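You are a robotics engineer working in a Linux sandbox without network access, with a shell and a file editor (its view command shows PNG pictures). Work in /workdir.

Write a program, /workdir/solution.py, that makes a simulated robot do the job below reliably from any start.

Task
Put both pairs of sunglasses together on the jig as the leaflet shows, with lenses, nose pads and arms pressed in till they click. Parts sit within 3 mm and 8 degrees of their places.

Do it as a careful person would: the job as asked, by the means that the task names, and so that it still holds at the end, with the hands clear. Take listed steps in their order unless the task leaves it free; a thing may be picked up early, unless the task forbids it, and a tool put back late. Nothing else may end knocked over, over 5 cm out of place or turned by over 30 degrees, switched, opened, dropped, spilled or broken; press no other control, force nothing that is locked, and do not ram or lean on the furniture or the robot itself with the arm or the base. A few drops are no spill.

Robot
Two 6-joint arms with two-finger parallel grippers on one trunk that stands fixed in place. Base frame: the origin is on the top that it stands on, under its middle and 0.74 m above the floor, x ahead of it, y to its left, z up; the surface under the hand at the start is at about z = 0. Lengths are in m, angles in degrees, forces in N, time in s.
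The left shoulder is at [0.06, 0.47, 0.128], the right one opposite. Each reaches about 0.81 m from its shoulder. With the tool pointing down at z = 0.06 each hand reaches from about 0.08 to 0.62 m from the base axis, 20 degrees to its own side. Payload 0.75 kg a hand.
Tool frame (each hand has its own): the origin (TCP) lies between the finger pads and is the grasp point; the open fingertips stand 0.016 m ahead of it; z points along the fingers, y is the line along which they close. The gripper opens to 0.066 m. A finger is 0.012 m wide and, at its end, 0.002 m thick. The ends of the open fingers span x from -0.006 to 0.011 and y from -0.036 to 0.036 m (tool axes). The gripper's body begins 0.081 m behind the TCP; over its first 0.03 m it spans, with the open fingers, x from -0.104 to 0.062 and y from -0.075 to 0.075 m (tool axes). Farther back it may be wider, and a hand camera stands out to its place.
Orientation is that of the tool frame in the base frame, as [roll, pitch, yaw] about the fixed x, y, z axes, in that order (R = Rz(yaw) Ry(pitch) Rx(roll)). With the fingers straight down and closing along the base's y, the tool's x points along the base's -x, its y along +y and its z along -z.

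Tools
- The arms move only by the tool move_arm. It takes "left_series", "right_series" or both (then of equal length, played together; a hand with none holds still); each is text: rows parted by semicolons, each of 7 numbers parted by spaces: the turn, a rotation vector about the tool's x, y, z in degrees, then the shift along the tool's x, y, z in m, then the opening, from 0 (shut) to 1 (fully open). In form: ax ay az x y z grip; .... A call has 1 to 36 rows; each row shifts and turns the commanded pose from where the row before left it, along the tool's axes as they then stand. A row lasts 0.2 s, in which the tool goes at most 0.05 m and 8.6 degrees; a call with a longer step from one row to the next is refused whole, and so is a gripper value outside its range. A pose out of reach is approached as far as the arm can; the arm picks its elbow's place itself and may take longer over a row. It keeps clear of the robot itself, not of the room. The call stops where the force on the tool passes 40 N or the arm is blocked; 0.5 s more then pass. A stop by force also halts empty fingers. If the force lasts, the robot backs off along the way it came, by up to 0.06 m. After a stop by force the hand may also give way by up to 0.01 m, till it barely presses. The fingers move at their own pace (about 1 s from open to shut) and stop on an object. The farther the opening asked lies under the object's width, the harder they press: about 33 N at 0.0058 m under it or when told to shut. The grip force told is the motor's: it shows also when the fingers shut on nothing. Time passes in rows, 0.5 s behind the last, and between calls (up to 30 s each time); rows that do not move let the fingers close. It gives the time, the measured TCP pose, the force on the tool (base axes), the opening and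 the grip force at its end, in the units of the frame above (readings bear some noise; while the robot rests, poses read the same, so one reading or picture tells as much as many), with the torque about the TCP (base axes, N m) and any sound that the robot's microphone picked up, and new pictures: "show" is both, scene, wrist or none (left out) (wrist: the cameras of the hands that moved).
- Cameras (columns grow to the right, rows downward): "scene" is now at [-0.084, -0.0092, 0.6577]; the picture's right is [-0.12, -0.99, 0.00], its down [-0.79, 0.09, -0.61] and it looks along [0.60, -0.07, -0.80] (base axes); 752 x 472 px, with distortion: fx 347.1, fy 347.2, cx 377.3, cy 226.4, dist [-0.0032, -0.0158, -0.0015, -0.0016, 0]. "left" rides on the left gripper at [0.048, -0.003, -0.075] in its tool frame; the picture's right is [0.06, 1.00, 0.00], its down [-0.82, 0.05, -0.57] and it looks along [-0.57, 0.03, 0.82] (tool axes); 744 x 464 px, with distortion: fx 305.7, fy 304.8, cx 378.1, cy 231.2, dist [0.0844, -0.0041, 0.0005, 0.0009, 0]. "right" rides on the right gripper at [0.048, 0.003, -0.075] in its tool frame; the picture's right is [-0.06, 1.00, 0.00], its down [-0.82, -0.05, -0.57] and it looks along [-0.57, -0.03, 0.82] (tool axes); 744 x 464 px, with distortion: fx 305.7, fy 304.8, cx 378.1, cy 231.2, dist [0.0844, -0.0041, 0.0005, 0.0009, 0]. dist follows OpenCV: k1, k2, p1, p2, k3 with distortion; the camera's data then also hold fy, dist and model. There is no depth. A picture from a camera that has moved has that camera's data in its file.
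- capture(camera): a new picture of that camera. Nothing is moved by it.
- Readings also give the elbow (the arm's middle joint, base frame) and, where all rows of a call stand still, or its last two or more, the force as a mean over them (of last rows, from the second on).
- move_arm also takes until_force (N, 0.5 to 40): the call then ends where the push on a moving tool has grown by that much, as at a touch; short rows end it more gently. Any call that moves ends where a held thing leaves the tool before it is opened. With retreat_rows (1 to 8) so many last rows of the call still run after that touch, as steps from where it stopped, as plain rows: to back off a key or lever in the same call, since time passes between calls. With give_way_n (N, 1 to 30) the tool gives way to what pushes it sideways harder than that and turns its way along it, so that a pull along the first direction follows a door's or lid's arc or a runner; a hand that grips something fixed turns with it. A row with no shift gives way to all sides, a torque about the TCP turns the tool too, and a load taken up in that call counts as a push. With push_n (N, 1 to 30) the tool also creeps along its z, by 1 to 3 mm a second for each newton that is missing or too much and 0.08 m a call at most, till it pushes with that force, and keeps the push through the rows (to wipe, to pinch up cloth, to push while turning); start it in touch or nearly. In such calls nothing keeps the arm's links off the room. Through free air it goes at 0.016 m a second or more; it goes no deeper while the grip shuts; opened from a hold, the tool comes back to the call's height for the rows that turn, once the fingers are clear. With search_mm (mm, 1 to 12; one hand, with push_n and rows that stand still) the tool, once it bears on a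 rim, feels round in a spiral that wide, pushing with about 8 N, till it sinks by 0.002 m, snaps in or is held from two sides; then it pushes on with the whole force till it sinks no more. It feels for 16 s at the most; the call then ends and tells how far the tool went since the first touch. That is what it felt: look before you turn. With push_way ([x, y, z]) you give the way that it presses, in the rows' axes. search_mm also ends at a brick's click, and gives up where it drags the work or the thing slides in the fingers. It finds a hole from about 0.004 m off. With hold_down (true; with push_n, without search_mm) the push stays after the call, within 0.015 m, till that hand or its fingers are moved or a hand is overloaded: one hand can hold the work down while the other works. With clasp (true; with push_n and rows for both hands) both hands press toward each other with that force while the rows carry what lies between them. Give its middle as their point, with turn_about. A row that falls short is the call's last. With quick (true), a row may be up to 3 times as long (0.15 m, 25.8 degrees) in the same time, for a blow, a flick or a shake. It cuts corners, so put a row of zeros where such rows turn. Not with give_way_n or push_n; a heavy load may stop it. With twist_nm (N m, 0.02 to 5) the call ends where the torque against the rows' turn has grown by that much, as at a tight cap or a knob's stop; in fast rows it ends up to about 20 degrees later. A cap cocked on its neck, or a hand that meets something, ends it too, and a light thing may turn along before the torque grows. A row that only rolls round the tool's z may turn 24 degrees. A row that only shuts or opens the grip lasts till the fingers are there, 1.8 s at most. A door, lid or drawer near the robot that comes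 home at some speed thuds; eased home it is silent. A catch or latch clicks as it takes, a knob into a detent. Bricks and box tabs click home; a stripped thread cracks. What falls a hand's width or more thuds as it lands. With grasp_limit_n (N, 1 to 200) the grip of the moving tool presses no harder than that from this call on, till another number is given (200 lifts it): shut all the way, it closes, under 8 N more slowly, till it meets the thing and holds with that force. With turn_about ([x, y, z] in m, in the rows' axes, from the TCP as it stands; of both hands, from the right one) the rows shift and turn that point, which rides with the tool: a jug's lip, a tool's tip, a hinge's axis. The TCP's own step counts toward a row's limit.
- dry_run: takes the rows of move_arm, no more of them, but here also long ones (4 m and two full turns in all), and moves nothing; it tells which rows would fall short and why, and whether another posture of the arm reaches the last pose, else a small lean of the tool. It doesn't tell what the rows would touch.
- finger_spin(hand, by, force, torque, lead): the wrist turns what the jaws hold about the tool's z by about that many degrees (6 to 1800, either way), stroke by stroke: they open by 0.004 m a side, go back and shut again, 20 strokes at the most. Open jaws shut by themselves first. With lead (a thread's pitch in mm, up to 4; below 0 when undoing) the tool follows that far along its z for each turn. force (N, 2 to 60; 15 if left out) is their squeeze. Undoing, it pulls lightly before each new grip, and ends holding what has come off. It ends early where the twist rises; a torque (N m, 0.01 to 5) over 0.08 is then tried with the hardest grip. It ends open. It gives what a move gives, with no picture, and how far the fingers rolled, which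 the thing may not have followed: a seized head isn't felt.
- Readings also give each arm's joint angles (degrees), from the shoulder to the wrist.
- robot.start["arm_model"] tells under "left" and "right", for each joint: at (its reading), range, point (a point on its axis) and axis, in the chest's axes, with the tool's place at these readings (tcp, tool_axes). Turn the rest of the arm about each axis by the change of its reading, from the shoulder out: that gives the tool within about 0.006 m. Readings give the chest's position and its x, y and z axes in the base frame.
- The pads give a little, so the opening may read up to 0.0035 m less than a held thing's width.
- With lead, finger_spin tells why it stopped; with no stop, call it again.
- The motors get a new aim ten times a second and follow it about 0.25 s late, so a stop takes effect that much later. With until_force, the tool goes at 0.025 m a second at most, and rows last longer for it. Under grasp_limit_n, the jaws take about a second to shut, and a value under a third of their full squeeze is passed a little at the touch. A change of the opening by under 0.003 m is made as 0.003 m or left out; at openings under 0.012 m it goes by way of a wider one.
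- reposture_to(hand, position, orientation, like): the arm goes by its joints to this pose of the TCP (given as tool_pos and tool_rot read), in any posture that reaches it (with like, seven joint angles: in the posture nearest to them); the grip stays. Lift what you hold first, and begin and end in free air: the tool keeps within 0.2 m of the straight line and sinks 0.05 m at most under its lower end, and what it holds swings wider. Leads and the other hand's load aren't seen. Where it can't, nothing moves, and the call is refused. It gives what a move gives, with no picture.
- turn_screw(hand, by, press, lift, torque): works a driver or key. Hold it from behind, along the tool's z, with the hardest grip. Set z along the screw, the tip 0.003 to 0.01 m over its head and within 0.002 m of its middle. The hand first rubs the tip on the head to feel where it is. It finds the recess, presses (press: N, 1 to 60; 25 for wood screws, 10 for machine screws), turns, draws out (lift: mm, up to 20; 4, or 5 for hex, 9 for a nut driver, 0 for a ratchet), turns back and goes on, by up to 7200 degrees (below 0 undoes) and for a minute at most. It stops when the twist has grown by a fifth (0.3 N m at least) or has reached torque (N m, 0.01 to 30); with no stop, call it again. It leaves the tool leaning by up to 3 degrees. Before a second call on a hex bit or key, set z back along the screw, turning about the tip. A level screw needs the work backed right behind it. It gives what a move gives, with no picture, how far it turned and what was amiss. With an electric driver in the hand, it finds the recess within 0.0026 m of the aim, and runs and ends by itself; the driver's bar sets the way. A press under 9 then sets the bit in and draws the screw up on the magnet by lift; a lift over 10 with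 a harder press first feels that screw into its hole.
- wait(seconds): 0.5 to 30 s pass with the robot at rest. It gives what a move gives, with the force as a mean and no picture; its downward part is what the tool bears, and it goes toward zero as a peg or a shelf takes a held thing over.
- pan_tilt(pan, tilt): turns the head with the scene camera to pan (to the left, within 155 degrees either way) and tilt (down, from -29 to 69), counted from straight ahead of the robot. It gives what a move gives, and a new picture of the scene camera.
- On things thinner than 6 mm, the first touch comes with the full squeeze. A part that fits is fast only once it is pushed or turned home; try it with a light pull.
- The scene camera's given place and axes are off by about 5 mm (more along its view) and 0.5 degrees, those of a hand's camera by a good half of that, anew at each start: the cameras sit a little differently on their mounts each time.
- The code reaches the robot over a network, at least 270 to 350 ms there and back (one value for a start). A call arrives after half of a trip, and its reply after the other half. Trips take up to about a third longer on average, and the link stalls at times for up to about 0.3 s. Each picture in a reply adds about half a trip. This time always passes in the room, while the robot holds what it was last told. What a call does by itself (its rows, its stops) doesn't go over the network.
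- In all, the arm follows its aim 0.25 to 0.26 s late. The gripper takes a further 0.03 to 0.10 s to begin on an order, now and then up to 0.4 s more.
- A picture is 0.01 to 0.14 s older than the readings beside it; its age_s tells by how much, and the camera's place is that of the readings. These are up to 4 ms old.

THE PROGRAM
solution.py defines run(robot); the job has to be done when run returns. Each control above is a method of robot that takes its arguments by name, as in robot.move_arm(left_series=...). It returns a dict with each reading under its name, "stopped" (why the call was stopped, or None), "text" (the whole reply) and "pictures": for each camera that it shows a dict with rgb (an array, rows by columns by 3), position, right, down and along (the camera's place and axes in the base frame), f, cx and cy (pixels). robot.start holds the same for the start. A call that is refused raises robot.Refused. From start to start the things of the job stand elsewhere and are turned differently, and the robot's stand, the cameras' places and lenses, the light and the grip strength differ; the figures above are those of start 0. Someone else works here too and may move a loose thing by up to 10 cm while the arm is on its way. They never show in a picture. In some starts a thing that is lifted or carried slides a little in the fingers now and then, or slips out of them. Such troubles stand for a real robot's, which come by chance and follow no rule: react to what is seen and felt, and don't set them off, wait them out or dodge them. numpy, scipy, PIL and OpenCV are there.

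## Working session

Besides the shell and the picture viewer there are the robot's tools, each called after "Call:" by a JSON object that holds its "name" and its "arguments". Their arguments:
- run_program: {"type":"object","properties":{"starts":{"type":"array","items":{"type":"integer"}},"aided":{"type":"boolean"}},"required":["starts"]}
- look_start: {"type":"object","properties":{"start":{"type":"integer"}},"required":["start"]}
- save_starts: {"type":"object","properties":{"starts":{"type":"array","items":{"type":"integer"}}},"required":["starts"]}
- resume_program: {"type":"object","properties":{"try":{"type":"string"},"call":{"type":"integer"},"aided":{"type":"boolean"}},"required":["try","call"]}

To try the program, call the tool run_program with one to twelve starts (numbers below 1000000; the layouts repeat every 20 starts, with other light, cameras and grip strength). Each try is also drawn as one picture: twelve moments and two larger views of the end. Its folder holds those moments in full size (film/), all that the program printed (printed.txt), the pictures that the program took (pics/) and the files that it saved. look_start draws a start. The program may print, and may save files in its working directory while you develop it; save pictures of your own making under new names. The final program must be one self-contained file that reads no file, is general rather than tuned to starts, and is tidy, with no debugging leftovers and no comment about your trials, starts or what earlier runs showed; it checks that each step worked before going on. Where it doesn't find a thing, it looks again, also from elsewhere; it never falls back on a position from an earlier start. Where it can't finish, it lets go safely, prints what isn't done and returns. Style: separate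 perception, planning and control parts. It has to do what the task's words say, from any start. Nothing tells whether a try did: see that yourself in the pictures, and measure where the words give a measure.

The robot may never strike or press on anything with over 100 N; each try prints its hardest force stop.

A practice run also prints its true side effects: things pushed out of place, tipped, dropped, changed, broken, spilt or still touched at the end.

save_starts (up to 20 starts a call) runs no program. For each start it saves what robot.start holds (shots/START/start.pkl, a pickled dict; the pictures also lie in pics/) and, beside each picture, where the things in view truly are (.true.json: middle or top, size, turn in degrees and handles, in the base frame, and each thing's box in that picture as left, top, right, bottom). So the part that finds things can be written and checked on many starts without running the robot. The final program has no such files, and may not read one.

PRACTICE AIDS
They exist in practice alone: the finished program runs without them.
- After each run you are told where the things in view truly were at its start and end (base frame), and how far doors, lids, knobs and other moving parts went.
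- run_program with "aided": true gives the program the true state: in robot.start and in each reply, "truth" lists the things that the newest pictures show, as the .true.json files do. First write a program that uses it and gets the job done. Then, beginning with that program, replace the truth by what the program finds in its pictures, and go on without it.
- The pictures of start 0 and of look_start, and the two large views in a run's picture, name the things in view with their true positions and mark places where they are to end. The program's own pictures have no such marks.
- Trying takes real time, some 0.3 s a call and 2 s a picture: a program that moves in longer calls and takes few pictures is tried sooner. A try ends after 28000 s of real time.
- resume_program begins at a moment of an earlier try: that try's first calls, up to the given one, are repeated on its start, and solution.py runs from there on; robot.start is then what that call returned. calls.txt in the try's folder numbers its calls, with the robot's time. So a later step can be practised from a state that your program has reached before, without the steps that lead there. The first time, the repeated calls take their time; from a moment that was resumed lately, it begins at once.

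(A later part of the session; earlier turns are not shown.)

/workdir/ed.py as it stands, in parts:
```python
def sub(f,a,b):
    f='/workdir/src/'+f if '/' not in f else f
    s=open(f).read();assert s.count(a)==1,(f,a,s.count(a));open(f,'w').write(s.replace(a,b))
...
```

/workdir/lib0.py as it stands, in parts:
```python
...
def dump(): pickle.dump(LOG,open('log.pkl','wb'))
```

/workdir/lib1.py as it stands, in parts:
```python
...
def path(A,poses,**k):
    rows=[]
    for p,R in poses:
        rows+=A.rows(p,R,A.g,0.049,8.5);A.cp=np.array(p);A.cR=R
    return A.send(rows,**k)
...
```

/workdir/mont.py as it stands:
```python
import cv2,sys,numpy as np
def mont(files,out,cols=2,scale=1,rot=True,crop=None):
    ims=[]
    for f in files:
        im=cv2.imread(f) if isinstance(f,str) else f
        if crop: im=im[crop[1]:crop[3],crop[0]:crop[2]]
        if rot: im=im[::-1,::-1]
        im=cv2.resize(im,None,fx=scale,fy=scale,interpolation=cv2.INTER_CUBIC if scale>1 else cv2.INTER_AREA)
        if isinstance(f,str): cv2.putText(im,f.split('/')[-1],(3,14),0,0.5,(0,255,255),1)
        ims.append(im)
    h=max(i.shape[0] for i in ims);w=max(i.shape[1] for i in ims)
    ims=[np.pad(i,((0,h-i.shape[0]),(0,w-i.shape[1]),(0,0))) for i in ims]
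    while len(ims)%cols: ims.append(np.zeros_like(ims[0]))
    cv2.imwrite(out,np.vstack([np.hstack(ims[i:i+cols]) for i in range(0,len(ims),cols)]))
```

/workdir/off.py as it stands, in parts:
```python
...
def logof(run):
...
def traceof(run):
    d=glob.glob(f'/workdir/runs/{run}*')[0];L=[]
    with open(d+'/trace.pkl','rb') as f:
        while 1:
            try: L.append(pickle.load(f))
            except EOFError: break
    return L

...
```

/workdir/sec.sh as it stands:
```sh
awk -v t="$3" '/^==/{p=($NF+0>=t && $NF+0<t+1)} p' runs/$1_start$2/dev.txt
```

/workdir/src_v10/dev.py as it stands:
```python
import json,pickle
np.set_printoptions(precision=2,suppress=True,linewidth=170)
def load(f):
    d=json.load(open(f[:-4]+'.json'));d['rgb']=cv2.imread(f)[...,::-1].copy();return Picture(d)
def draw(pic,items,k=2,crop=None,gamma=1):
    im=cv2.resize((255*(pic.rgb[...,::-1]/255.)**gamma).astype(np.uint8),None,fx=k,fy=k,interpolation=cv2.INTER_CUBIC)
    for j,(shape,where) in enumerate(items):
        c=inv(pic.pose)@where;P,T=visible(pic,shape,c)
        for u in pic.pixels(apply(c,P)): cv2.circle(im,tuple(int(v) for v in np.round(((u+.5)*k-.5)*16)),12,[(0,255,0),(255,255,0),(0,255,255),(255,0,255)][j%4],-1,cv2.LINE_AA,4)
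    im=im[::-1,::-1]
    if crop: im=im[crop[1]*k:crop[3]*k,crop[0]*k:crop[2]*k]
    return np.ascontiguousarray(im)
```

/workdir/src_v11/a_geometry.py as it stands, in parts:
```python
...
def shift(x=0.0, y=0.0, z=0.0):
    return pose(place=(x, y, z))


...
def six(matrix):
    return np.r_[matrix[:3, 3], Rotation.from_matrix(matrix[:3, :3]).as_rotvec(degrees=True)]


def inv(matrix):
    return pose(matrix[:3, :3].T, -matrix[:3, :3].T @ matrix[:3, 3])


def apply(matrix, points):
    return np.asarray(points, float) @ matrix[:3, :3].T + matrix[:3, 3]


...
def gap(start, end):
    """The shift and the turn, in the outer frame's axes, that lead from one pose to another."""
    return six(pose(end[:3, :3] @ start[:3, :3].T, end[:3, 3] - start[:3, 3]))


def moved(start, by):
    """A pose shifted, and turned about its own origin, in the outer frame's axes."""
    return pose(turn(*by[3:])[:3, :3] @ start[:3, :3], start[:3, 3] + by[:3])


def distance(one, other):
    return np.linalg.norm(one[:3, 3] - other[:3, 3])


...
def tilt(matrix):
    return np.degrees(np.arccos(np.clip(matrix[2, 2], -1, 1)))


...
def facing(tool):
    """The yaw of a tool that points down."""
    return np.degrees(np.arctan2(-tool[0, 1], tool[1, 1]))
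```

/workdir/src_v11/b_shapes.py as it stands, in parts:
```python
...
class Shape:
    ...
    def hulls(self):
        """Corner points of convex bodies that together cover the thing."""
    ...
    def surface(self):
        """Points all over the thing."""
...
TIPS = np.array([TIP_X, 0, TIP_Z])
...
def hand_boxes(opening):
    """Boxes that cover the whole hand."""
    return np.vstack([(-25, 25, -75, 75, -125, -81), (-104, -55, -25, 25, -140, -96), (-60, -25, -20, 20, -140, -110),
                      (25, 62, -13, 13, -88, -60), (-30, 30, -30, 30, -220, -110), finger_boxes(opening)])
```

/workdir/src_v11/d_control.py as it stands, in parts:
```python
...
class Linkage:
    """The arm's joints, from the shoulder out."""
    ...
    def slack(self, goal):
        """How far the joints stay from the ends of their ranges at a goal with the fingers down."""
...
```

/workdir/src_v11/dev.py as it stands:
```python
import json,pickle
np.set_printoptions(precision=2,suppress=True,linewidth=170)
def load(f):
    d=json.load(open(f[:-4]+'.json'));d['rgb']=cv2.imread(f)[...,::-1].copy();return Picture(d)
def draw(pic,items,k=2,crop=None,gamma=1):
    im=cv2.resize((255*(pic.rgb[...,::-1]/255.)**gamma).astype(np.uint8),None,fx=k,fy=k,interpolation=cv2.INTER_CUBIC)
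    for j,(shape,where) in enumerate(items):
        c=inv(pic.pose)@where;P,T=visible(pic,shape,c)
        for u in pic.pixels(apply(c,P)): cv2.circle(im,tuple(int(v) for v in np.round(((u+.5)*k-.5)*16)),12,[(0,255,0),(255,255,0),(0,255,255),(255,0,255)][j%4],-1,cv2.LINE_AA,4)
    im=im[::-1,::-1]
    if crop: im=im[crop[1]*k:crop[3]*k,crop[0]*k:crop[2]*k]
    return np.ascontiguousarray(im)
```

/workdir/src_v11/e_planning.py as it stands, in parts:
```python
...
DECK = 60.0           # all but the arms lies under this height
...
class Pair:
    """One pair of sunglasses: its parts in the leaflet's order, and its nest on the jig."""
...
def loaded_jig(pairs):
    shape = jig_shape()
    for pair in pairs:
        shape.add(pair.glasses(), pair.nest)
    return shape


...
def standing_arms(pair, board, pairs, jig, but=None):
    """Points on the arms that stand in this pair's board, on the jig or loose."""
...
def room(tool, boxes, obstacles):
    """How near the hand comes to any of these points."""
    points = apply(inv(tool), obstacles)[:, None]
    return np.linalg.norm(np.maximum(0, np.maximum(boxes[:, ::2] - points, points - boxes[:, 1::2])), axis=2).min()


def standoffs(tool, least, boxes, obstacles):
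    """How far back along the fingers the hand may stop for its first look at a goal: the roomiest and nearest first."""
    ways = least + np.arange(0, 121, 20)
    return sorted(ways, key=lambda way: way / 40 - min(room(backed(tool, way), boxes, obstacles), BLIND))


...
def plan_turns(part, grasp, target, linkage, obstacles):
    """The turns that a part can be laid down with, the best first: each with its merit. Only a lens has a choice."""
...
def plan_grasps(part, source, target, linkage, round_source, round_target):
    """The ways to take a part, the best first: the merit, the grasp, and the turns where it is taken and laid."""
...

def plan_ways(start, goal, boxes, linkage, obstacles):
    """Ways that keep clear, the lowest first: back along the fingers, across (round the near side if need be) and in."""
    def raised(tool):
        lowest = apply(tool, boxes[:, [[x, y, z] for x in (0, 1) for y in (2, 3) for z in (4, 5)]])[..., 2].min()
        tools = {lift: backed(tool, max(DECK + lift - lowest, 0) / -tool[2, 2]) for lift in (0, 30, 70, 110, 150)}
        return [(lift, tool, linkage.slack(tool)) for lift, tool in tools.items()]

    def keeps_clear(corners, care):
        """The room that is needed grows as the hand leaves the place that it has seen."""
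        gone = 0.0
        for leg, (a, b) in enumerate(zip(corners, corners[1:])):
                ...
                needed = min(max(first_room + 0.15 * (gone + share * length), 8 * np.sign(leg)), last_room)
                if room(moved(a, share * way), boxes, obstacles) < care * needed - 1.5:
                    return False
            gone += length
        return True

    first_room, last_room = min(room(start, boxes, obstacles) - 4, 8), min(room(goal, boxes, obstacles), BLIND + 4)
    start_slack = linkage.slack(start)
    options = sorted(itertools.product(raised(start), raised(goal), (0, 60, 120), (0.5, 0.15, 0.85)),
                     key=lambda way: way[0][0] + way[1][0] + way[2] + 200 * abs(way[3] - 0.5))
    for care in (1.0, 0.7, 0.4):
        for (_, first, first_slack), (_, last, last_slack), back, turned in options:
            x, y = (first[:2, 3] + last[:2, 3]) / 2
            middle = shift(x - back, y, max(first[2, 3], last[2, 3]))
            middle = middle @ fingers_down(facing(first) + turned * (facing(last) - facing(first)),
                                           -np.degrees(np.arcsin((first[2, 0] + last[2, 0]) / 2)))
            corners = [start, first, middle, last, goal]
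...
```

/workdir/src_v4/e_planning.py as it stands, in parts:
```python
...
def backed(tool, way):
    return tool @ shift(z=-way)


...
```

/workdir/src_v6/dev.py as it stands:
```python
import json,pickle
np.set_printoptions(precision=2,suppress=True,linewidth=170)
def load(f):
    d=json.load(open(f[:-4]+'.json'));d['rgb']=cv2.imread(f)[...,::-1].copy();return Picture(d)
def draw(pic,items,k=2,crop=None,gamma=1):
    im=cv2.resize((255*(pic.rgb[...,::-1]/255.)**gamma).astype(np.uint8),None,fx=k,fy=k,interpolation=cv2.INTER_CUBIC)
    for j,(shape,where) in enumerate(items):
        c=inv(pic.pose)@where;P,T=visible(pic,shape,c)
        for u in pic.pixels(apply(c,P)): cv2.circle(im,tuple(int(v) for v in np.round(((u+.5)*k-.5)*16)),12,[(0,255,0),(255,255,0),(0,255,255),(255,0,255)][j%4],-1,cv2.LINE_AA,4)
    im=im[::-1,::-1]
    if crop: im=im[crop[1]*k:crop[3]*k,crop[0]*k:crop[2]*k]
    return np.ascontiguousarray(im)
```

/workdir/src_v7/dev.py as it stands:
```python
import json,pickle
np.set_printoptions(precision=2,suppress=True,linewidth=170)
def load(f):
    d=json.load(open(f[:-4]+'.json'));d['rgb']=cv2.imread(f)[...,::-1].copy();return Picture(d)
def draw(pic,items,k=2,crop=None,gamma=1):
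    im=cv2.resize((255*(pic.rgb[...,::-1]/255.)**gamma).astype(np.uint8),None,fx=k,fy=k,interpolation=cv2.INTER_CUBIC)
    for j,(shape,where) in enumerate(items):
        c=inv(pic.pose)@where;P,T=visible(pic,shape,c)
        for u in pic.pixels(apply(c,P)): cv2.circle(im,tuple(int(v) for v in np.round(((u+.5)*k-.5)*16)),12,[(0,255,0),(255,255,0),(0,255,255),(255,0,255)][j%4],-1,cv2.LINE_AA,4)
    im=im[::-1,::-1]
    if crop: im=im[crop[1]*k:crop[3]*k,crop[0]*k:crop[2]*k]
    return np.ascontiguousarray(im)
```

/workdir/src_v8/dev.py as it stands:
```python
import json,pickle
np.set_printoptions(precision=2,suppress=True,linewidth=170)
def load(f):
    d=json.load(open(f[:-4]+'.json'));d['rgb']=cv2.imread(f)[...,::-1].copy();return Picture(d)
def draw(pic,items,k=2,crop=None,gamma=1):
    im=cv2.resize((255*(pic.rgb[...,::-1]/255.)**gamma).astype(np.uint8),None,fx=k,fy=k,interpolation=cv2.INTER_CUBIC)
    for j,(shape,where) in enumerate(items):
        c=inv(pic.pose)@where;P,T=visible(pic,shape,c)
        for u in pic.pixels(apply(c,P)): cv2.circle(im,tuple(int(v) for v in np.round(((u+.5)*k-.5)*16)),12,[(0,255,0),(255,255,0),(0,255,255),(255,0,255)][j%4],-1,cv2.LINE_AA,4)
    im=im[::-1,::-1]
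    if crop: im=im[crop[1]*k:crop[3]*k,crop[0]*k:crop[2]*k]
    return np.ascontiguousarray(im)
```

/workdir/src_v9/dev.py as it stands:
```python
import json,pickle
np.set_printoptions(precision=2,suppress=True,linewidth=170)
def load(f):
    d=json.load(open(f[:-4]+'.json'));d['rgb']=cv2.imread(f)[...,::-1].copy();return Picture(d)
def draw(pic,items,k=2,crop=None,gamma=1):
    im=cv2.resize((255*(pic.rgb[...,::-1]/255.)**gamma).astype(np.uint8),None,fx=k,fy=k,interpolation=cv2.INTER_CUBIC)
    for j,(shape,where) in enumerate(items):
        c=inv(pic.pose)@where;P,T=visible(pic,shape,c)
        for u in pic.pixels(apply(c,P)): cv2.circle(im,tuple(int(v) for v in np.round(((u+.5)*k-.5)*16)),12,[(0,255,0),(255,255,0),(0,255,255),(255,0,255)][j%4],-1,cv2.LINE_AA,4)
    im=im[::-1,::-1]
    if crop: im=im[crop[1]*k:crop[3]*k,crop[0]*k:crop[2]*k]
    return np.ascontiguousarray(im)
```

```bash
cd /workdir && sh sec.sh 052 209 446 | cut -c1-200 | sed -n '/sink/,/reseat/p' | tail -32; cat > t.py <<'E'
from off import *
import sys
S=[e for e in traceof('052_start209') if e['side']=='left' and 515<e['t']<560]
for e in S: print('%.1f'%e['t'],apply(e['pose'],TIPS).round(1),'aim',apply(e['aim'],TIPS).round(1),'F',e['force'],'op %.1f'%e['opening'],'lead',e['lead'],'str',e['strain'])
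E
python t.py
```

```text
   sink [ 4.75 -0.07]
   off [0.1  0.14 3.24]
   push 4 [-0.05 -0.16  0.62] [-1.32  4.    4.63]
   push 8 [ 0.04 -0.15  0.42] [-1.69  8.29  7.88]
   push 12 [ 0.32 -0.68  0.02] [-2.4   7.06 12.71]
!! 531.7 None ['heard: snap']
   push 16 [ 0.57 -2.72 -0.89] [-3.2  10.68 16.15]
   slide [-1.76  0.27 -2.44] [-0.58 -0.03 -0.09]
   52 jig    0.58 423 [-0.22 -2.8   1.5   0.15 -1.33 -1.24]
   52 front  0.68 378 [-0.11 -0.08  0.09 -0.07 -0.03  0.02]
   slide [-0.3   2.42 -0.91] [-0.11 -0.19 -0.05]
   53 jig    0.57 450 [ 9.69 10.59 -3.94  1.88  3.59  3.23]
   53 bare   0.93 326 [ 1.51  5.3  -4.22  0.99 -3.91  0.1 ]
   53 seat   0.67 287 [ 0.09 -4.63  3.95 -1.06  3.51 -1.43]
   seat 4.5
   way 0.7
   54 jig    0.60 540 [ 1.86  1.79 -1.25  2.21 -3.12  0.26]
   54 bare   0.91 364 [ 0.41  3.9  -3.85 -0.77 -0.47  0.48]
   54 seat   0.78 386 [ 0.99 -4.33  3.88  0.68  0.52 -1.27]
   seat 4.9
reseat
   sink [3.78 3.38 3.15 2.21 2.21 2.28]
   slide [0.27 1.81 2.05] [-0.61  0.16 -0.18]
   67 jig    0.76 114 [-1.45  0.6   2.42  0.18 -0.06  0.44]
   slide [-0.67  0.3   1.56] [-0.03  0.    0.  ]
   -> laid 752.6
   68 jig    0.77 141 [ 0.87 -0.28  0.76  0.27  0.01  0.43]
   68 placed 0.80 443 [ 0.49 -0.37  0.8  -0.14  1.14  0.38]
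   -> mounted 753.8
515.1 [309.5 -86.9  92. ] aim [310.1 -86.2  86.7] F [  1.96 -12.15  -1.17] op 4.2 lead [-0.14  0.3   0.27  0.28 -0.27  0.1 ] str [ 0.01 -1.16  0.12]
516.7 [309.8 -87.2  92.1] aim [309.9 -87.5 104.5] F [-0.69  3.1  -0.07] op 4.2 lead [-0.08 -1.36  0.14  0.29 -0.1   0.02] str [-0.08  0.18 -0.09]
521.1 [310.5 -86.9  91. ] aim [311.5 -87.9  92.1] F [-0.83  3.08  0.91] op 4.2 lead [-0.16 -0.16 -0.03  0.27 -0.4   0.12] str [-0.13  0.5   0.06]
522.4 [310.5 -86.9  90.9] aim [312.2 -86.1  89.4] F [-0.59  1.87  1.23] op 4.2 lead [-0.26 -0.13  0.37  0.27 -0.4   0.11] str [-0.11  0.53  0.14]
524.9 [310.9 -87.5  86.1] aim [312.2 -86.1  89.4] F [-1.33  9.57 -0.35] op 4.2 lead [-0.26 -1.12  1.35  0.23 -0.88  0.37] str [ 0.09  0.45 -0.29]
526.6 [310.8 -88.1  83.5] aim [309.7 -87.5  84.8] F [-1.32  4.    4.63] op 4.2 lead [-0.   -0.64  0.79  0.3  -0.43  0.35] str [-0.27  1.77  0.58]
528.2 [310.9 -88.1  83.3] aim [309.1 -88.2  76.5] F [-1.69  8.29  7.88] op 4.2 lead [ 0.01  0.31  0.34  0.61 -0.38  0.53] str [-0.15  3.1   0.95]
530.1 [311.1 -88.9  82.9] aim [307.9 -86.   67.9] F [-2.4   7.06 12.71] op 4.2 lead [-0.04  0.3   1.58  1.08 -0.74  0.84] str [-0.51  4.64  1.7 ]
531.7 [311.4 -91.3  82.1] aim [307.1 -84.9  61.7] F [-3.2  10.68 16.15] op 4.2 lead [-0.06 -0.09  3.14  1.29 -1.08  1.81] str [-0.6   6.01  2.13]
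533.0 [311.2 -91.9  82.7] aim [305.9 -86.1  55. ] F [-0.8  6.3 -0.1] op 4.2 lead [-0.02  0.69  2.85  1.59 -1.07  1.59] str [ 0.08  0.33 -0.16]
534.8 [310.9 -94.1  82.1] aim [310.3 -94.2  84.7] F [ 0.46 -1.8   0.61] op 42.2 lead [-0.01 -0.66  0.65  0.2  -0.47  0.11] str [0.07 0.1  0.13]
537.1 [293.9 -93.4  92.6] aim [310.3 -94.2  84.7] F [ 0.7 -3.3 -3.8] op 42.2 lead [-1.72  0.16  1.13 -0.06 -3.05  0.42] str [ 0.11 -1.48 -0.5 ]
538.3 [293.8 -93.5  93.4] aim [293.4 -92.6 110.2] F [ 0.6  -3.63 -3.06] op 42.2 lead [-0.05 -2.21  0.92  0.31 -0.24  0.3 ] str [ 0.05 -1.25 -0.38]
542.1 [274.8 -86.3 112.4] aim [293.4 -92.6 110.2] F [  1.5 -13.7  -0.6] op 42.2 lead [-2.11  2.37 -4.55  1.34 -0.15 -1.33] str [ 0.09 -1.2   0.22]
545.5 [250.3 -20.6 143.1] aim [273.  -87.7 127.2] F [-0.5  0.7 -3.9] op 42.2 lead [ 18.69  -1.51   7.32 -45.11 -25.31  17.62] str [-0.08 -1.08 -0.58]
546.7 [249.7 -21.1 144.7] aim [249.3 -20.6 155.5] F [-0.48  1.45 -2.88] op 42.2 lead [-0.15 -1.24  0.11  0.43 -0.04 -0.42] str [ 0.03 -0.67 -0.41]
551.7 [264.7 -17.  185.9] aim [249.3 -20.6 155.5] F [-2.8  6.3 -2. ] op 42.2 lead [  2.57 -11.74  27.6   -2.42 -19.05  -1.39] str [-0.    0.48  0.01]
552.9 [264.5 -17.1 185.9] aim [264.  -17.1 185.9] F [-2.48  6.4  -2.47] op 42.2 lead [-0.13 -0.16  0.31  0.48 -0.17  0.2 ] str [ 0.12  0.33 -0.06]
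557.2 [264.5 -17.4 185.9] aim [264.  -17.1 185.9] F [-2.04  5.39 -1.68] op 42.2 lead [-0.14 -0.29  0.57  0.48 -0.29  0.18] str [0.12 0.4  0.01]
```

```bash
cd /workdir && cat > t.py <<'E'
from off import *
exec(open('/workdir/src/d_control.py').read());exec(open('/workdir/src/e_planning.py').read())
START=pickle.load(open('shots/2/start.pkl','rb'));LK=Linkage(START,'right')
L=logof('054_start222');last=lambda name,n:[e for e in L if e['name']==name and e['n']<=n][-1]['pose']
board,jig,where=last('board',103),last('jig',103),last('loose',103)
print(six(inv(board)@where),tilt(inv(board)@where))
pairs=[Pair("tortoiseshell","green","orange",1),Pair("coral","blue","white",-1)];parts=pairs[0].parts+pairs[1].parts
for p in parts[:8]: p.state='mounted'
part=parts[8];part.state='loose';part.lies=where;pair=pairs[1]
obs=standing_arms(pair,board,pairs,jig,part)
things=np.vstack([apply(board,pair.board().surface()),apply(jig,loaded_jig(pairs).surface())])
near=things[np.linalg.norm(things-where[:3,3],axis=1)<110];near=near[apply(inv(where),near)[:,2]>2]
rs=np.vstack([obs,near])
plans=plan_grasps(part,where,jig@shift(*pair.nest+part.on_front),LK,rs,obs)
for w,(g,t,l) in plans[:12]:
    tool=where@t@g
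    print('%.1f'%w,'yaw',round(facing(inv(board)@tool)),'z axis',(inv(board)@tool)[:3,2],'y_z %.2f'%tool[2,1],'rooms arms',[round(room(backed(tool,k),hand_boxes(55),obs),1) for k in (0,35,70,119)],'near',[round(room(backed(tool,k),hand_boxes(55),near),1) for k in (0,35,70,119)],'lay %.1f'%plan_turns(part,g,jig@shift(*pair.nest+part.on_front),LK,obs)[0][0])
print(six(inv(board)@last('loose',105)))
E
python t.py; grep -n "runs\|lens" /dev/null; grep -h "held thing left" runs/04[0-9]*/dev.txt runs/05*/dev.txt | grep -v "^!!" | cut -c1-40 | sort | uniq -c; ls -d runs/04* runs/05* | wc -l
```

```text
[23.44 12.77 16.51 -9.16 17.43  4.04] 19.686363855628482
-19.5 yaw 34 z axis [-0.45 -0.27 -0.85] y_z 0.00 rooms arms [np.float64(0.0), np.float64(0.0), np.float64(16.4), np.float64(26.7)] near [np.float64(0.0), np.float64(0.0), np.float64(20.4), np.float64(28.0)] lay 15.0
-19.7 yaw 34 z axis [-0.39 -0.23 -0.89] y_z 0.00 rooms arms [np.float64(0.0), np.float64(0.0), np.float64(13.3), np.float64(22.9)] near [np.float64(0.0), np.float64(1.2), np.float64(21.1), np.float64(28.0)] lay 15.0
-20.3 yaw 34 z axis [-0.56 -0.35 -0.75] y_z 0.00 rooms arms [np.float64(0.0), np.float64(0.0), np.float64(19.9), np.float64(34.3)] near [np.float64(0.0), np.float64(0.0), np.float64(19.9), np.float64(34.0)] lay 15.0
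-20.9 yaw 34 z axis [-0.29 -0.17 -0.94] y_z 0.00 rooms arms [np.float64(0.0), np.float64(0.0), np.float64(12.2), np.float64(16.0)] near [np.float64(0.0), np.float64(3.1), np.float64(19.6), np.float64(30.0)] lay 16.0
-21.1 yaw 20 z axis [-0.47 -0.23 -0.85] y_z -0.07 rooms arms [np.float64(0.0), np.float64(0.0), np.float64(16.8), np.float64(26.6)] near [np.float64(0.0), np.float64(1.4), np.float64(20.5), np.float64(30.2)] lay 15.0
-21.3 yaw 20 z axis [-0.4  -0.2  -0.89] y_z -0.07 rooms arms [np.float64(0.0), np.float64(0.0), np.float64(13.5), np.float64(23.9)] near [np.float64(0.0), np.float64(3.1), np.float64(21.0), np.float64(30.1)] lay 15.0
-22.1 yaw 20 z axis [-0.61 -0.27 -0.75] y_z -0.07 rooms arms [np.float64(0.0), np.float64(0.0), np.float64(20.4), np.float64(34.9)] near [np.float64(0.0), np.float64(0.0), np.float64(19.2), np.float64(34.6)] lay 15.0
-22.6 yaw 48 z axis [-0.36 -0.25 -0.9 ] y_z 0.08 rooms arms [np.float64(0.0), np.float64(0.0), np.float64(12.9), np.float64(20.6)] near [np.float64(0.0), np.float64(0.0), np.float64(15.3), np.float64(25.4)] lay 15.0
-22.8 yaw 20 z axis [-0.29 -0.17 -0.94] y_z -0.07 rooms arms [np.float64(0.0), np.float64(0.0), np.float64(11.5), np.float64(20.2)] near [np.float64(0.0), np.float64(6.3), np.float64(19.2), np.float64(31.1)] lay 16.0
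-22.9 yaw 5 z axis [-0.41 -0.17 -0.9 ] y_z -0.14 rooms arms [np.float64(0.0), np.float64(0.0), np.float64(13.6), np.float64(23.0)] near [np.float64(0.0), np.float64(6.4), np.float64(15.7), np.float64(26.7)] lay 15.0
-23.0 yaw 48 z axis [-0.41 -0.31 -0.85] y_z 0.08 rooms arms [np.float64(0.0), np.float64(0.0), np.float64(13.5), np.float64(24.9)] near [np.float64(0.0), np.float64(0.0), np.float64(13.5), np.float64(25.6)] lay 15.0
-23.2 yaw 34 z axis [-0.15 -0.07 -0.99] y_z 0.00 rooms arms [np.float64(0.0), np.float64(0.0), np.float64(5.4), np.float64(12.0)] near [np.float64(0.0), np.float64(5.8), np.float64(14.2), np.float64(38.3)] lay 16.0
[ -5.38  20.38   7.71   4.23  18.68 -26.35]
      1 coral arm: stopped in row 14 (right hand
      1 coral front: stopped in row 1 (right han
      1 coral front: stopped in row 4 (right han
      1 coral front: stopped in row 6 (right han
      2 coral front: stopped in row 7 (right han
      2 coral lens: stopped in row 22 (right han
      1 coral lens: stopped in row 26 (right han
      1 coral lens: stopped in row 28 (right han
      1 coral lens: stopped in row 32 (right han
      1 coral lens: stopped in row 6 (right hand
      1 tortoiseshell front: stopped in row 1 (l
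      1 tortoiseshell front: stopped in row 3 (l
      1 tortoiseshell lens: stopped in row 2 (le
      1 tortoiseshell lens: stopped in row 22 (l
94
```

```bash
cd /workdir && for f in $(grep -l "held thing left" runs/0[3-5]*/dev.txt); do echo "## $f"; grep -v "^!!" $f | grep -A40 "held thing left" | grep "held thing left\|spot\|->\|^==\|cannot\|nowhere" | cut -c1-130 | awk '/^==/{exit} {print}' | head -9; cat $(dirname $f)/printed.txt | grep -i "done\|together\|cannot" | cut -c1-150 | tail -1; done 2>/dev/null | head -190
```

```text
## runs/037_start109/dev.txt
coral arm: stopped in row 15 (right hand): the held thing left the tool; the commanded pose is now the measured one
Not done: the arm could not be fitted
## runs/040_start102/dev.txt
coral front: stopped in row 4 (right hand): the held thing left the tool; the commanded pose is now the measured one
Not done: the front is lost
## runs/040_start104/dev.txt
coral front: stopped in row 1 (right hand): the held thing left the tool; the commanded pose is now the measured one
Not done: the front is lost
## runs/040_start108/dev.txt
tortoiseshell front: stopped in row 3 (left hand): the held thing left the tool; the commanded pose is now the measured one
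Not done: the front is lost
## runs/040_start109/dev.txt
coral arm: stopped in row 14 (right hand): the held thing left the tool; the commanded pose is now the measured one
Not done: the arm could not be fitted
## runs/044_start108/dev.txt
coral lens: stopped in row 6 (right hand): the held thing left the tool; the commanded pose is now the measured one
Not done: the lens could not be fitted
## runs/047_start113/dev.txt
coral lens: stopped in row 28 (right hand): the held thing left the tool; the commanded pose is now the measured one
   75 spot   0.95  81 [  1.52   1.09 -55.09  -3.72  -7.19  91.88]
   -> loose 879.0
   -> held 918.4
   -> laid 952.8
Both pairs are put together.
## runs/048_start139/dev.txt
tortoiseshell lens: stopped in row 22 (left hand): the held thing left the tool; the commanded pose is now the measured one
   16 spot   0.93  83 [ 14.8    0.09 -55.62   3.74  -0.42 -51.09]
   -> loose 171.3
coral front: stopped in row 7 (right hand): the held thing left the tool; the commanded pose is now the measured one
   87 spot   0.91 330 [   8.58   25.94 -121.73   -3.51   -3.89    4.43]
   -> loose 1114.0
   -> held 1154.1
   -> laid 1195.2
Not done: a tortoiseshell lens is not fitted; a tortoiseshell lens is not fitted.
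## runs/049_start124/dev.txt
coral lens: stopped in row 22 (right hand): the held thing left the tool; the commanded pose is now the measured one
   87 spot   0.77  84 [ 33.22  -8.08 -86.76  -4.1   24.27  19.31]
   -> loose 931.5
   -> held 980.6
Both pairs are put together.
## runs/049_start139/dev.txt
coral lens: stopped in row 32 (right hand): the held thing left the tool; the commanded pose is now the measured one
   89 spot   1.00  80 [  8.02  -2.7  -48.84   1.77  -5.7   74.76]
   -> loose 990.5
   -> held 1018.2
coral lens: stopped in row 26 (right hand): the held thing left the tool; the commanded pose is now the measured one
  105 spot   0.81  86 [  26.02   10.81 -201.86    3.38   19.19  -44.59]
   -> loose 1148.7
Not done: a coral lens is not fitted.
## runs/050_start139/dev.txt
tortoiseshell lens: stopped in row 2 (left hand): the held thing left the tool; the commanded pose is now the measured one
Not done: a tortoiseshell lens is not fitted; a tortoiseshell lens is not fitted; a tortoiseshell nose pad is not fitted; a tortoiseshell arm is not f
## runs/052_start202/dev.txt
coral front: stopped in row 6 (right hand): the held thing left the tool; the commanded pose is now the measured one
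   71 spot   0.93 345 [  0.28   9.13 -59.03   0.35   0.32   1.72]
   -> loose 794.0
   -> held 850.4
   -> laid 914.8
Both pairs are put together.
## runs/053_start212/dev.txt
tortoiseshell front: stopped in row 1 (left hand): the held thing left the tool; the commanded pose is now the measured one
    6 spot   0.63 292 [-13.21   6.04 -19.53   0.17  11.9   -2.59]
    8 spot   0.66 315 [ 0.03  1.23 -1.3   0.79 -1.31  0.09]
   10 spot   0.79 349 [ 1.21  0.19 -1.6  -0.01 -9.09  0.16]
   -> loose 118.5
   -> held 150.3
coral front: stopped in row 7 (right hand): the held thing left the tool; the commanded pose is now the measured one
   94 spot   0.87 345 [ -6.1   -9.04 -54.18  -1.75   2.49  -1.6 ]
   -> loose 980.6
Both pairs are put together.
## runs/054_start222/dev.txt
coral lens: stopped in row 22 (right hand): the held thing left the tool; the commanded pose is now the measured one
  102 spot   0.82  86 [  40.65  -12.6  -206.69   -7.3    10.97    9.19]
   -> loose 1124.3
Not done: a coral lens is not fitted; a coral nose pad is not fitted.
```

```bash
cd /workdir && cat t17.py; cat mock.py | head -150
```

```text
from off import *
exec(open('/workdir/src/d_control.py').read());exec(open('/workdir/src/e_planning.py').read())
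run,n,idx=sys.argv[1],int(sys.argv[2]),int(sys.argv[3]);k=int(run.split('start')[1])%20
L=[e for e in logof(run) if e['n']<=n];side=L[-1]['side'];last=lambda nm:[e for e in L if e['name']==nm and e['side']==side][-1]['pose']
board,jig=last('board'),last('jig');print(six(board),six(jig))
Lk=Linkage(pickle.load(open(f'shots/{k}/start.pkl','rb')),side)
pairs=[Pair("tortoiseshell","green","orange",1),Pair("coral","blue","white",-1)];parts=pairs[0].parts+pairs[1].parts
for p in parts[:idx]:p.state='mounted'
part,pair=parts[idx],pairs[idx//6]
ob=standing_arms(pair,board,pairs,jig,part);src=board@shift(*part.on_board);tg=jig@shift(*pair.nest+part.on_front)
for w,(g,tk,ld) in plan_grasps(part,src,tg,Lk,ob,ob)[:int(sys.argv[4])]:
    rm=lambda t,o:min(room(backed(t,x),hand_boxes(o),ob) for x in(0,18,35,55,70));a,b=src@tk@g,tg@ld@g
    print('w%.0f y%.0f take(%.0f,p%.0f) r%.0f s%.0f lay(%.0f) r%.0f s%.0f'%(w,apply(g,TIPS)[1],facing(tk@g),np.degrees(np.arcsin((turn(z=-facing(g))@g)[0,2])),rm(a,part.kind.opening),Lk.slack(a),facing(ld@g),rm(b,part.kind.release),Lk.slack(b)))
"""Smoke test: a perfect arm, perception that returns its guess, and random faults (argument 2)."""
import sys,os,pickle,random,numpy as np
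k=int(sys.argv[1]);FAULT=float(sys.argv[2]) if len(sys.argv)>2 else 0;random.seed(int(sys.argv[3]) if len(sys.argv)>3 else 0)
os.makedirs('/tmp/mock',exist_ok=True);os.chdir('/tmp/mock');os.system('rm -f *')
G={};exec(open('/workdir/solution.py').read(),G);globals().update({n:G[n] for n in 'pose step six inv gap moved Linkage JOINTS SAG Rotation Fit'.split()})
st=pickle.load(open(f'/workdir/shots/{k}/start.pkl','rb'))
class R:
    class Refused(Exception): pass
    start=st
    def __init__(s):
        s.L={d:Linkage(st,d) for d in('left','right')};s.j={d:s.L[d].at.copy() for d in s.L};s.aim={d:s.L[d].tool for d in s.L};s.w={d:66. for d in s.L};s.e={d:np.zeros(6) for d in s.L};s.t=0;s.n=0;s.heard=''
    def go(s,d):
        j=s.j[d]+SAG
        for _ in range(20):
            T,J=s.L[d].follow(j);c=np.linalg.solve(J,gap(T,s.aim[d]));j=j+c/max(abs(c).max()/10,1)
            if abs(c).max()<.01:break
        e=j-SAG-s.j[d];Fr=G['FRICTION'].copy();Fr[1]+=np.linalg.norm((s.L[d].follow(s.j[d])[0]@[0,0,-200,1])[:2]-s.L[d].points[0,:2])/1000*(1 if e[1]>0 else 2.25);c=np.clip(e,-Fr,Fr);s.j[d]=s.j[d]+e-c+c*np.array([0,.025,.08,0,0,0])*.3;s.e[d]=c
    def reply(s,stopped=None):
        r=dict(st,stopped=stopped,text=s.heard or 'time_s',time_s=round(s.t,1));s.n+=1;s.heard=''
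        for d in s.L:
            T=s.L[d].follow(s.j[d])[0];r[d+'_tool_pos']=T[:3,3]/1000;r[d+'_tool_rot']=Rotation.from_matrix(T[:3,:3]).as_euler('xyz',degrees=True);r[d+'_width']=s.w[d]/1000;r[d+'_joint angles']=np.insert(s.j[d],2,0);r[d+'_contact_force']=np.linalg.solve(np.degrees(s.L[d].follow(s.j[d],G['WRIST'])[1][:3,:3].T),-1000*G['SHOWN']*s.e[d][:3])
        return r
    def move_arm(s,show=None,**kw):
        for d in s.L:
            if d+'_series' in kw:
                rows=[list(map(float,x.split())) for x in kw[d+'_series'].split(';')];assert len(rows)<=36
                for x in rows:
                    assert np.linalg.norm(x[:3])<8.6 and np.linalg.norm(x[3:6])<.05 and 0<=x[6]<=1,x
                    s.aim[d]=s.aim[d]@step(np.r_[1000*np.array(x[3:6]),x[:3]]);s.w[d]=66*x[6];s.t+=.2;s.go(d)
        s.t+=.9
        return s.reply('mock stop' if random.random()<FAULT/10 else None)
    def dry_run(s,**kw): return dict(text='every row is in reach')
    def capture(s,camera): return s.reply()
    def pan_tilt(s,**kw): return s.reply()
    def wait(s,seconds): return s.reply()
    def reposture_to(s,hand,position,orientation,like):
        s.aim[hand]=pose(Rotation.from_euler('xyz',orientation,degrees=True).as_matrix(),1000*np.array(position));s.go(hand);return s.reply()
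r=R();real={n:G[n] for n in('refine','locate')}
fit=lambda g:Fit(g,.2,20) if random.random()<FAULT else Fit(g,.95,200)
G['refine']=lambda p,sh,g,*a,**k:real['refine'](p,sh,g,*a,**k) if p.size[0]==752 else fit(g)
G['locate']=lambda p,sh,g,*a,**k:Fit(g,.2,20) if a==(14,) and random.random()>FAULT else fit(g@G['shift'](*(np.random.randn(2)*3*(random.random()<3*FAULT)))) if len(sh.points)<170 else fit(g)
G['in_fingers']=lambda p,sh,tool,held,sp,sw:[fit(tool@held)]*2
G['camera_mount']=lambda p,t,o:(step([48,0,-75,-26.5,-28.7,90.5]),1.)
G['note']=lambda *a:None;G['trace']=lambda *a:None
P0=G['Picture'];cache={}
def Pic(d):
    import copy
    if id(d) not in cache: cache[id(d)]=P0(d)
    p=copy.copy(cache[id(d)]);p.blinds=[];return p
G['Picture']=Pic
sh0=P0.shows;P0.shows=lambda s,c,p:sh0(s,c,p) if s.size[0]==752 else random.random()>FAULT
sc0=G['scan'];G['scan']=lambda p,sh,m,*a,**k:sc0(p,sh,m,*a,**k) if p.size[0]==752 else [G['shift'](*m)]
G['Fitter'].holds=lambda s:random.random()>FAULT/3
b0=G['Hand'].bear
def bear(s,point,force,hold=3):
    if np.linalg.norm(force)>10 and random.random()>5*FAULT: r.heard='heard: snap'
    return b0(s,point,force*(random.random()<FAULT/3),hold)
G['Hand'].bear=bear
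G['run'](r);print('calls',r.n,'time',round(r.t))
```

```bash
cd /workdir && cat > t21.py <<'E'
from off import *
import json
exec(open('/workdir/src/d_control.py').read());exec(open('/workdir/src/e_planning.py').read())
def poses(k):
    L=logof(glob.glob(f'/workdir/runs/05[23]_start2{k:02d}')[0].split('/')[-1])
    return {s:([e for e in L if e['name']=='board' and e['side']==s][2]['pose'],[e for e in L if e['name']=='jig' and e['side']==s][2]['pose']) for s in('left','right')}
if not os.path.exists('poses.pkl'): pickle.dump({k:poses(k) for k in range(20)},open('poses.pkl','wb'))
P=pickle.load(open('poses.pkl','rb'))
def case(k,idx):
    side='left' if idx<6 else 'right';board,jig=P[k][side]
    Lk=Linkage(pickle.load(open(f'shots/{k}/start.pkl','rb')),side)
    pairs=[Pair("tortoiseshell","green","orange",1),Pair("coral","blue","white",-1)];parts=pairs[0].parts+pairs[1].parts
    for p in parts[:idx]:p.state='mounted'
    part,pair=parts[idx],pairs[idx//6]
    ob=standing_arms(pair,board,pairs,jig,part);src=board@shift(*part.on_board);tg=jig@shift(*pair.nest+part.on_front)
    w,(g,tk,ld)=plan_grasps(part,src,tg,Lk,ob,ob)[0]
    held=inv(g);pts=apply(held,np.vstack(part.kind.shape.hulls()));boxes=np.vstack([hand_boxes(part.kind.width),np.c_[pts.min(0),pts.max(0)].ravel()])
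    start=backed(shift(z=14)@src@tk@g,45);goal=tg@shift(z=8)@ld@g;goal=backed(goal,standoffs(goal,55,boxes,ob)[0])
    return dict(Lk=Lk,board=board,jig=jig,ob=ob,boxes=boxes,start=start,goal=goal,held=held,src=src)
def rate(c,corners):
    pts=np.array([(inv(c['board'])@moved(a,s*gap(a,b))@c['held'])[:3,3] for a,b in zip(corners,corners[1:]) for s in np.linspace(0,1,int(distance(a,b)/4)+2)])
    over=((pts[:,0]>-25)&(pts[:,0]<55)&(np.abs(pts[:,1])<42))
    return pts[:,2].max(),4*over.sum(),4*len(pts),min(c['Lk'].slack(t) for t in corners)
if __name__=='__main__':
  for k in range(20):
    s='%2d '%k
    for idx in (1,2,7,8):
        c=case(k,idx);t=time.time();way=next(plan_ways(c['start'],c['goal'],c['boxes'],c['Lk'],c['ob']))
        s+=' | h%3.0f over%3.0f len%3.0f sl%3.0f %.1fs'%(*rate(c,[c['start']]+way),time.time()-t)
    print(s)
E
python t21.py 2>&1 | cut -c1-200; rm -f dev.txt
```

```text
 0  | h101 over  0 len172 sl 38 0.0s | h221 over 92 len484 sl 28 0.1s | h 91 over  0 len200 sl 35 0.0s | h102 over 60 len356 sl 37 0.3s
 1  | h 92 over  0 len212 sl 43 0.0s | h218 over108 len492 sl 26 0.3s | h 88 over  0 len204 sl 33 0.0s | h183 over 32 len488 sl 30 0.5s
 2  | h 92 over  0 len176 sl 37 0.0s | h225 over 92 len512 sl 27 0.1s | h 89 over  0 len192 sl 39 0.0s | h 95 over 36 len380 sl 40 0.4s
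 3  | h103 over  0 len224 sl 39 0.0s | h222 over 64 len528 sl 29 0.1s | h179 over  0 len392 sl 29 0.2s | h217 over 32 len524 sl 24 0.3s
 4  | h 93 over  0 len200 sl 15 0.0s | h218 over 92 len516 sl 18 0.1s | h 97 over  0 len228 sl 24 0.0s | h 97 over 32 len344 sl 40 0.2s
 5  | h 93 over  0 len208 sl 31 0.0s | h181 over 24 len452 sl 23 0.1s | h 93 over  0 len196 sl 41 0.0s | h100 over 28 len400 sl 33 0.6s
Traceback (most recent call last):
  File "/workdir/t21.py", line 28, in <module>
    c=case(k,idx);t=time.time();way=next(plan_ways(c['start'],c['goal'],c['boxes'],c['Lk'],c['ob']))
                                    ~~~~^^^^^^^^^^^^^^^^^^^^^^^^^^^^^^^^^^^^^^^^^^^^^^^^^^^^^^^^^^^^
  File "<string>", line 244, in plan_ways
NameError: name 'say' is not defined. Did you mean: 'way'?
```

```bash
cd /workdir && echo "def say(*a): pass" >> src/dev.py && cat > t22.py <<'E'
from t21 import *
for k in range(20):
    s='%2d '%k
    for idx in (2,8):
      c=case(k,idx)
      for b in (0,50,80):
        st=shift(*-b*c['board'][:3,0])@c['start']
        t=time.time();way=next(plan_ways(st,c['goal'],c['boxes'],c['Lk'],c['ob']),[st])
        s+=' | h%3.0f ov%3.0f sl%3.0f x%3.0f'%(*np.array(rate(c,[c['start'],st]+way))[[0,1,3]],min(t[0,3] for t in [st]+way))
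      s+=' |'
    print(s)
E
python t22.py 2>&1 | cut -c1-200
```

```text
 0  | h221 ov 92 sl 28 x285 | h147 ov  0 sl 25 x238 | h101 ov  0 sl 31 x212 | | h102 ov 60 sl 37 x247 | h 92 ov 32 sl 30 x231 | h 92 ov  0 sl 27 x202 |
 1  | h218 ov108 sl 26 x242 | h140 ov  0 sl 26 x155 | h179 ov  0 sl 23 x173 | | h183 ov 32 sl 30 x226 | h 91 ov  0 sl 16 x198 | h 90 ov  0 sl  4 x169 |
 2  | h225 ov 92 sl 27 x332 | h102 ov  0 sl 36 x258 | h137 ov  0 sl 26 x255 | | h 95 ov 36 sl 40 x199 | h 93 ov  0 sl 32 x234 | h 91 ov  0 sl 28 x219 |
 3  | h222 ov 64 sl 29 x279 | h103 ov  0 sl 33 x248 | h103 ov  0 sl 25 x220 | | h217 ov 32 sl 24 x278 | h219 ov 84 sl 26 x236 | h220 ov108 sl 26 x211 |
 4  | h218 ov 92 sl 18 x159 | h142 ov  0 sl  1 x 99 | h100 ov  0 sl-12 x 26 | | h 97 ov 32 sl 40 x194 | h 97 ov  0 sl 38 x194 | h 97 ov  0 sl 35 x194 |
 5  | h181 ov 24 sl 23 x329 | h100 ov  0 sl 23 x292 | h 99 ov  0 sl 18 x264 | | h100 ov 28 sl 33 x178 | h 94 ov  0 sl 26 x209 | h178 ov  0 sl 23 x179 |
 6  | h178 ov 88 sl 16 x342 | h100 ov  0 sl 16 x277 | h 98 ov  0 sl 16 x262 | | h218 ov 96 sl 32 x341 | h138 ov  0 sl 42 x287 | h138 ov  0 sl 42 x273 |
 7  | h221 ov 92 sl 24 x188 | h 99 ov  0 sl  2 x155 | h 95 ov  0 sl-15 x129 | | h217 ov 72 sl 28 x300 | h141 ov  0 sl 35 x175 | h101 ov  0 sl 32 x164 |
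 8  | h 95 ov  0 sl 26 x234 | h 93 ov  0 sl 15 x309 | h 93 ov  0 sl  8 x285 | | h105 ov 32 sl 34 x177 | h 91 ov  0 sl 27 x207 | h 92 ov 16 sl 23 x177 |
 9  | h217 ov100 sl 21 x187 | h219 ov104 sl 15 x137 | h102 ov  0 sl  6 x 81 | | h222 ov 96 sl 31 x290 | h138 ov  0 sl 41 x233 | h138 ov  0 sl 41 x269 |
10  | h220 ov 92 sl 24 x353 | h140 ov  0 sl 34 x352 | h 99 ov  0 sl 34 x322 | | h221 ov 80 sl 30 x310 | h102 ov  0 sl 38 x181 | h148 ov  0 sl 34 x224 |
11  | h219 ov 96 sl 25 x348 | h104 ov  0 sl 47 x231 | h146 ov  0 sl 39 x277 | | h218 ov 36 sl 36 x243 | h219 ov 88 sl 35 x194 | h219 ov116 sl 31 x165 |
12  | h183 ov 36 sl 24 x219 | h100 ov  0 sl 10 x178 | h 99 ov  0 sl -1 x151 | | h220 ov100 sl 31 x242 | h135 ov  0 sl 40 x192 | h176 ov  0 sl 33 x236 |
13  | h220 ov 96 sl 24 x347 | h101 ov  0 sl 35 x206 | h145 ov  0 sl 25 x252 | | h103 ov 52 sl 30 x225 | h 95 ov  0 sl 24 x191 | h 94 ov  0 sl 15 x163 |
14  | h213 ov 96 sl 19 x270 | h 95 ov  0 sl 19 x162 | h 95 ov  0 sl 19 x196 | | h182 ov 96 sl 36 x246 | h104 ov 60 sl 29 x200 | h104 ov  0 sl 25 x171 |
15  | h219 ov 92 sl 19 x179 | h101 ov  0 sl -0 x142 | h101 ov  0 sl-15 x113 | | h103 ov 56 sl 39 x163 | h100 ov  0 sl 31 x199 | h187 ov  4 sl 27 x199 |
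16  | h219 ov 48 sl 28 x293 | h135 ov  0 sl 40 x291 | h 96 ov  0 sl 37 x228 | | h100 ov 60 sl 37 x143 | h100 ov  0 sl 30 x118 | h 95 ov  0 sl 27 x156 |
17  | h219 ov 88 sl 30 x254 | h 99 ov  0 sl 29 x197 | h 99 ov  0 sl 25 x184 | | h101 ov 28 sl 39 x230 | h 97 ov  0 sl 32 x239 | h 97 ov  0 sl 24 x210 |
18  | h222 ov 88 sl 20 x348 | h144 ov  0 sl 20 x307 | h145 ov  0 sl 20 x277 | | h223 ov104 sl 31 x337 | h100 ov  0 sl 44 x198 | h147 ov  0 sl 38 x241 |
19  | h178 ov 40 sl 17 x230 | h 94 ov  0 sl -2 x203 | h 97 ov  0 sl-15 x176 | | h217 ov 96 sl 30 x289 | h139 ov  0 sl 43 x238 | h178 ov  0 sl 34 x279 |
```

```bash
cd /workdir && cat > e54.py <<'E'
from ed import *
f='e_planning.py'
sub(f,'''def plan_ways(start, goal, boxes, linkage, obstacles):
    """Ways that keep clear, the lowest first: back along the fingers, across (round the near side if need be) and in."""
    def raised(tool):''','''def plan_ways(start, goal, boxes, linkage, obstacles, detours=(0,)):
    """Ways that keep clear, the lowest first: back along the fingers, across (round the near side if need be) and in."""
    def raised(tool, backs=(0,)):''')
sub(f,'''        tools = {lift: backed(tool, max(DECK + lift - lowest, 0) / -tool[2, 2]) for lift in (0, 30, 70, 110, 150)}
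        return [(lift, tool, linkage.slack(tool)) for lift, tool in tools.items()]
''','''        tools = [(lift + back / 3, shift(-back) @ backed(tool, max(DECK + lift - lowest, 0) / -tool[2, 2]))
                 for lift in (0, 30, 70, 110, 150) for back in backs]
        return [(cost, tool, linkage.slack(tool)) for cost, tool in tools]
''')
sub(f,"itertools.product(raised(start), raised(goal)","itertools.product(raised(start, detours), raised(goal)")
E
cat ed.py; PYTHONPATH=/workdir python e54.py; cat > t22.py <<'E'
from t21 import *
for k in range(20):
    s='%2d '%k
    for idx in (1,2,7,8):
      c=case(k,idx);st=c['start']
      t=time.time();way=next(plan_ways(st,c['goal'],c['boxes'],c['Lk'],c['ob'],(0,50,90)),[st])
      s+=' | h%3.0f ov%3.0f sl%3.0f x%3.0f %.1fs'%(*np.array(rate(c,[st]+way))[[0,1,3]],min(t[0,3] for t in [st]+way),time.time()-t)
    print(s)
E
python t22.py 2>&1 | cut -c1-200
```

```text
def sub(f,a,b):
    f='/workdir/src/'+f if '/' not in f else f
    s=open(f).read();assert s.count(a)==1,(f,a,s.count(a));open(f,'w').write(s.replace(a,b))
def between(f,a,b,new):
    f='/workdir/src/'+f
    s=open(f).read();i=s.index(a);j=s.index(b,i+1) if b else len(s);open(f,'w').write(s[:i]+new+s[j:])
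 0  | h101 ov  0 sl 38 x294 0.0s | h101 ov  0 sl 32 x202 0.2s | h 91 ov  0 sl 35 x306 0.0s | h 92 ov 44 sl 30 x230 0.2s
 1  | h 91 ov  0 sl 43 x197 0.0s | h217 ov 28 sl 18 x163 0.6s | h 88 ov  0 sl 33 x274 0.0s | h 91 ov  0 sl 18 x197 0.5s
 2  | h 92 ov  0 sl 37 x334 0.0s | h136 ov  0 sl 26 x245 0.2s | h 89 ov  0 sl 39 x307 0.0s | h 91 ov  0 sl 27 x208 0.3s
 3  | h103 ov  0 sl 39 x344 0.0s | h103 ov  0 sl 28 x204 0.1s | h 89 ov  0 sl 39 x157 0.1s | h101 ov  4 sl 31 x145 1.0s
 4  | h 93 ov  0 sl 15 x162 0.0s | h218 ov 92 sl 18 x159 0.1s | h 97 ov  0 sl 24 x204 0.1s | h 97 ov  0 sl 38 x194 0.3s
 5  | h 93 ov  0 sl 31 x351 0.0s | h100 ov  0 sl 23 x288 0.1s | h 93 ov  0 sl 41 x278 0.0s | h179 ov  0 sl 22 x168 0.7s
 6  | h 97 ov  0 sl 23 x347 0.0s | h101 ov  0 sl 15 x291 0.1s | h 92 ov  0 sl 46 x347 0.1s | h177 ov  0 sl 33 x312 0.6s
 7  | h 96 ov  0 sl 35 x254 0.0s | h 99 ov  0 sl  9 x150 0.1s | h 94 ov  0 sl 39 x204 0.1s | h140 ov  0 sl 32 x210 0.8s
 8  | h 92 ov  0 sl 25 x347 0.0s | h 93 ov  0 sl 12 x259 0.1s | h 89 ov  0 sl 47 x272 0.1s | h174 ov  0 sl 22 x167 0.8s
 9  | h 90 ov  0 sl 20 x198 0.0s | h219 ov100 sl 17 x137 0.2s | h 94 ov  0 sl 40 x301 0.1s | h138 ov  0 sl 37 x255 0.3s
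10  | h 96 ov  0 sl 33 x356 0.0s | h 99 ov  0 sl 34 x312 0.1s | h101 ov  0 sl 41 x207 0.1s | h148 ov  0 sl 32 x215 0.8s
11  | h101 ov  0 sl 40 x272 0.0s | h103 ov  4 sl 48 x267 0.2s | h 94 ov  0 sl 22 x164 0.1s | h218 ov 36 sl 36 x243 0.6s
12  | h 91 ov  0 sl 20 x251 0.0s | h100 ov  0 sl 14 x173 0.1s | h 92 ov  0 sl 36 x252 0.1s | h136 ov  0 sl 36 x222 0.6s
13  | h 99 ov  0 sl 33 x247 0.0s | h101 ov  0 sl 35 x244 0.2s | h 95 ov  0 sl 33 x289 0.1s | h 95 ov  0 sl 23 x186 0.2s
14  | h 89 ov  0 sl 25 x268 0.0s | h 95 ov  0 sl 16 x186 0.2s | h103 ov  0 sl 47 x274 0.1s | h104 ov  0 sl 24 x159 0.3s
15  | h 96 ov  0 sl 28 x215 0.0s | h219 ov 92 sl 19 x179 0.1s | h100 ov  0 sl 35 x245 0.1s | h187 ov  0 sl 26 x187 0.6s
16  | h 90 ov  0 sl 37 x292 0.0s | h135 ov  0 sl 40 x291 0.1s | h 95 ov  0 sl 29 x160 0.1s | h 95 ov  0 sl 27 x 98 0.8s
17  | h 95 ov  0 sl 30 x280 0.0s | h 99 ov  0 sl 26 x174 0.1s | h 97 ov  0 sl 33 x303 0.0s | h 97 ov  0 sl 32 x237 0.2s
18  | h104 ov  0 sl 29 x351 0.0s | h144 ov  0 sl 20 x307 0.1s | h 99 ov  0 sl 45 x285 0.1s | h147 ov  0 sl 36 x233 0.8s
19  | h 91 ov  0 sl 28 x295 0.0s | h178 ov 40 sl 17 x230 0.1s | h 94 ov  0 sl 36 x299 0.1s | h179 ov  0 sl 34 x268 0.6s
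```

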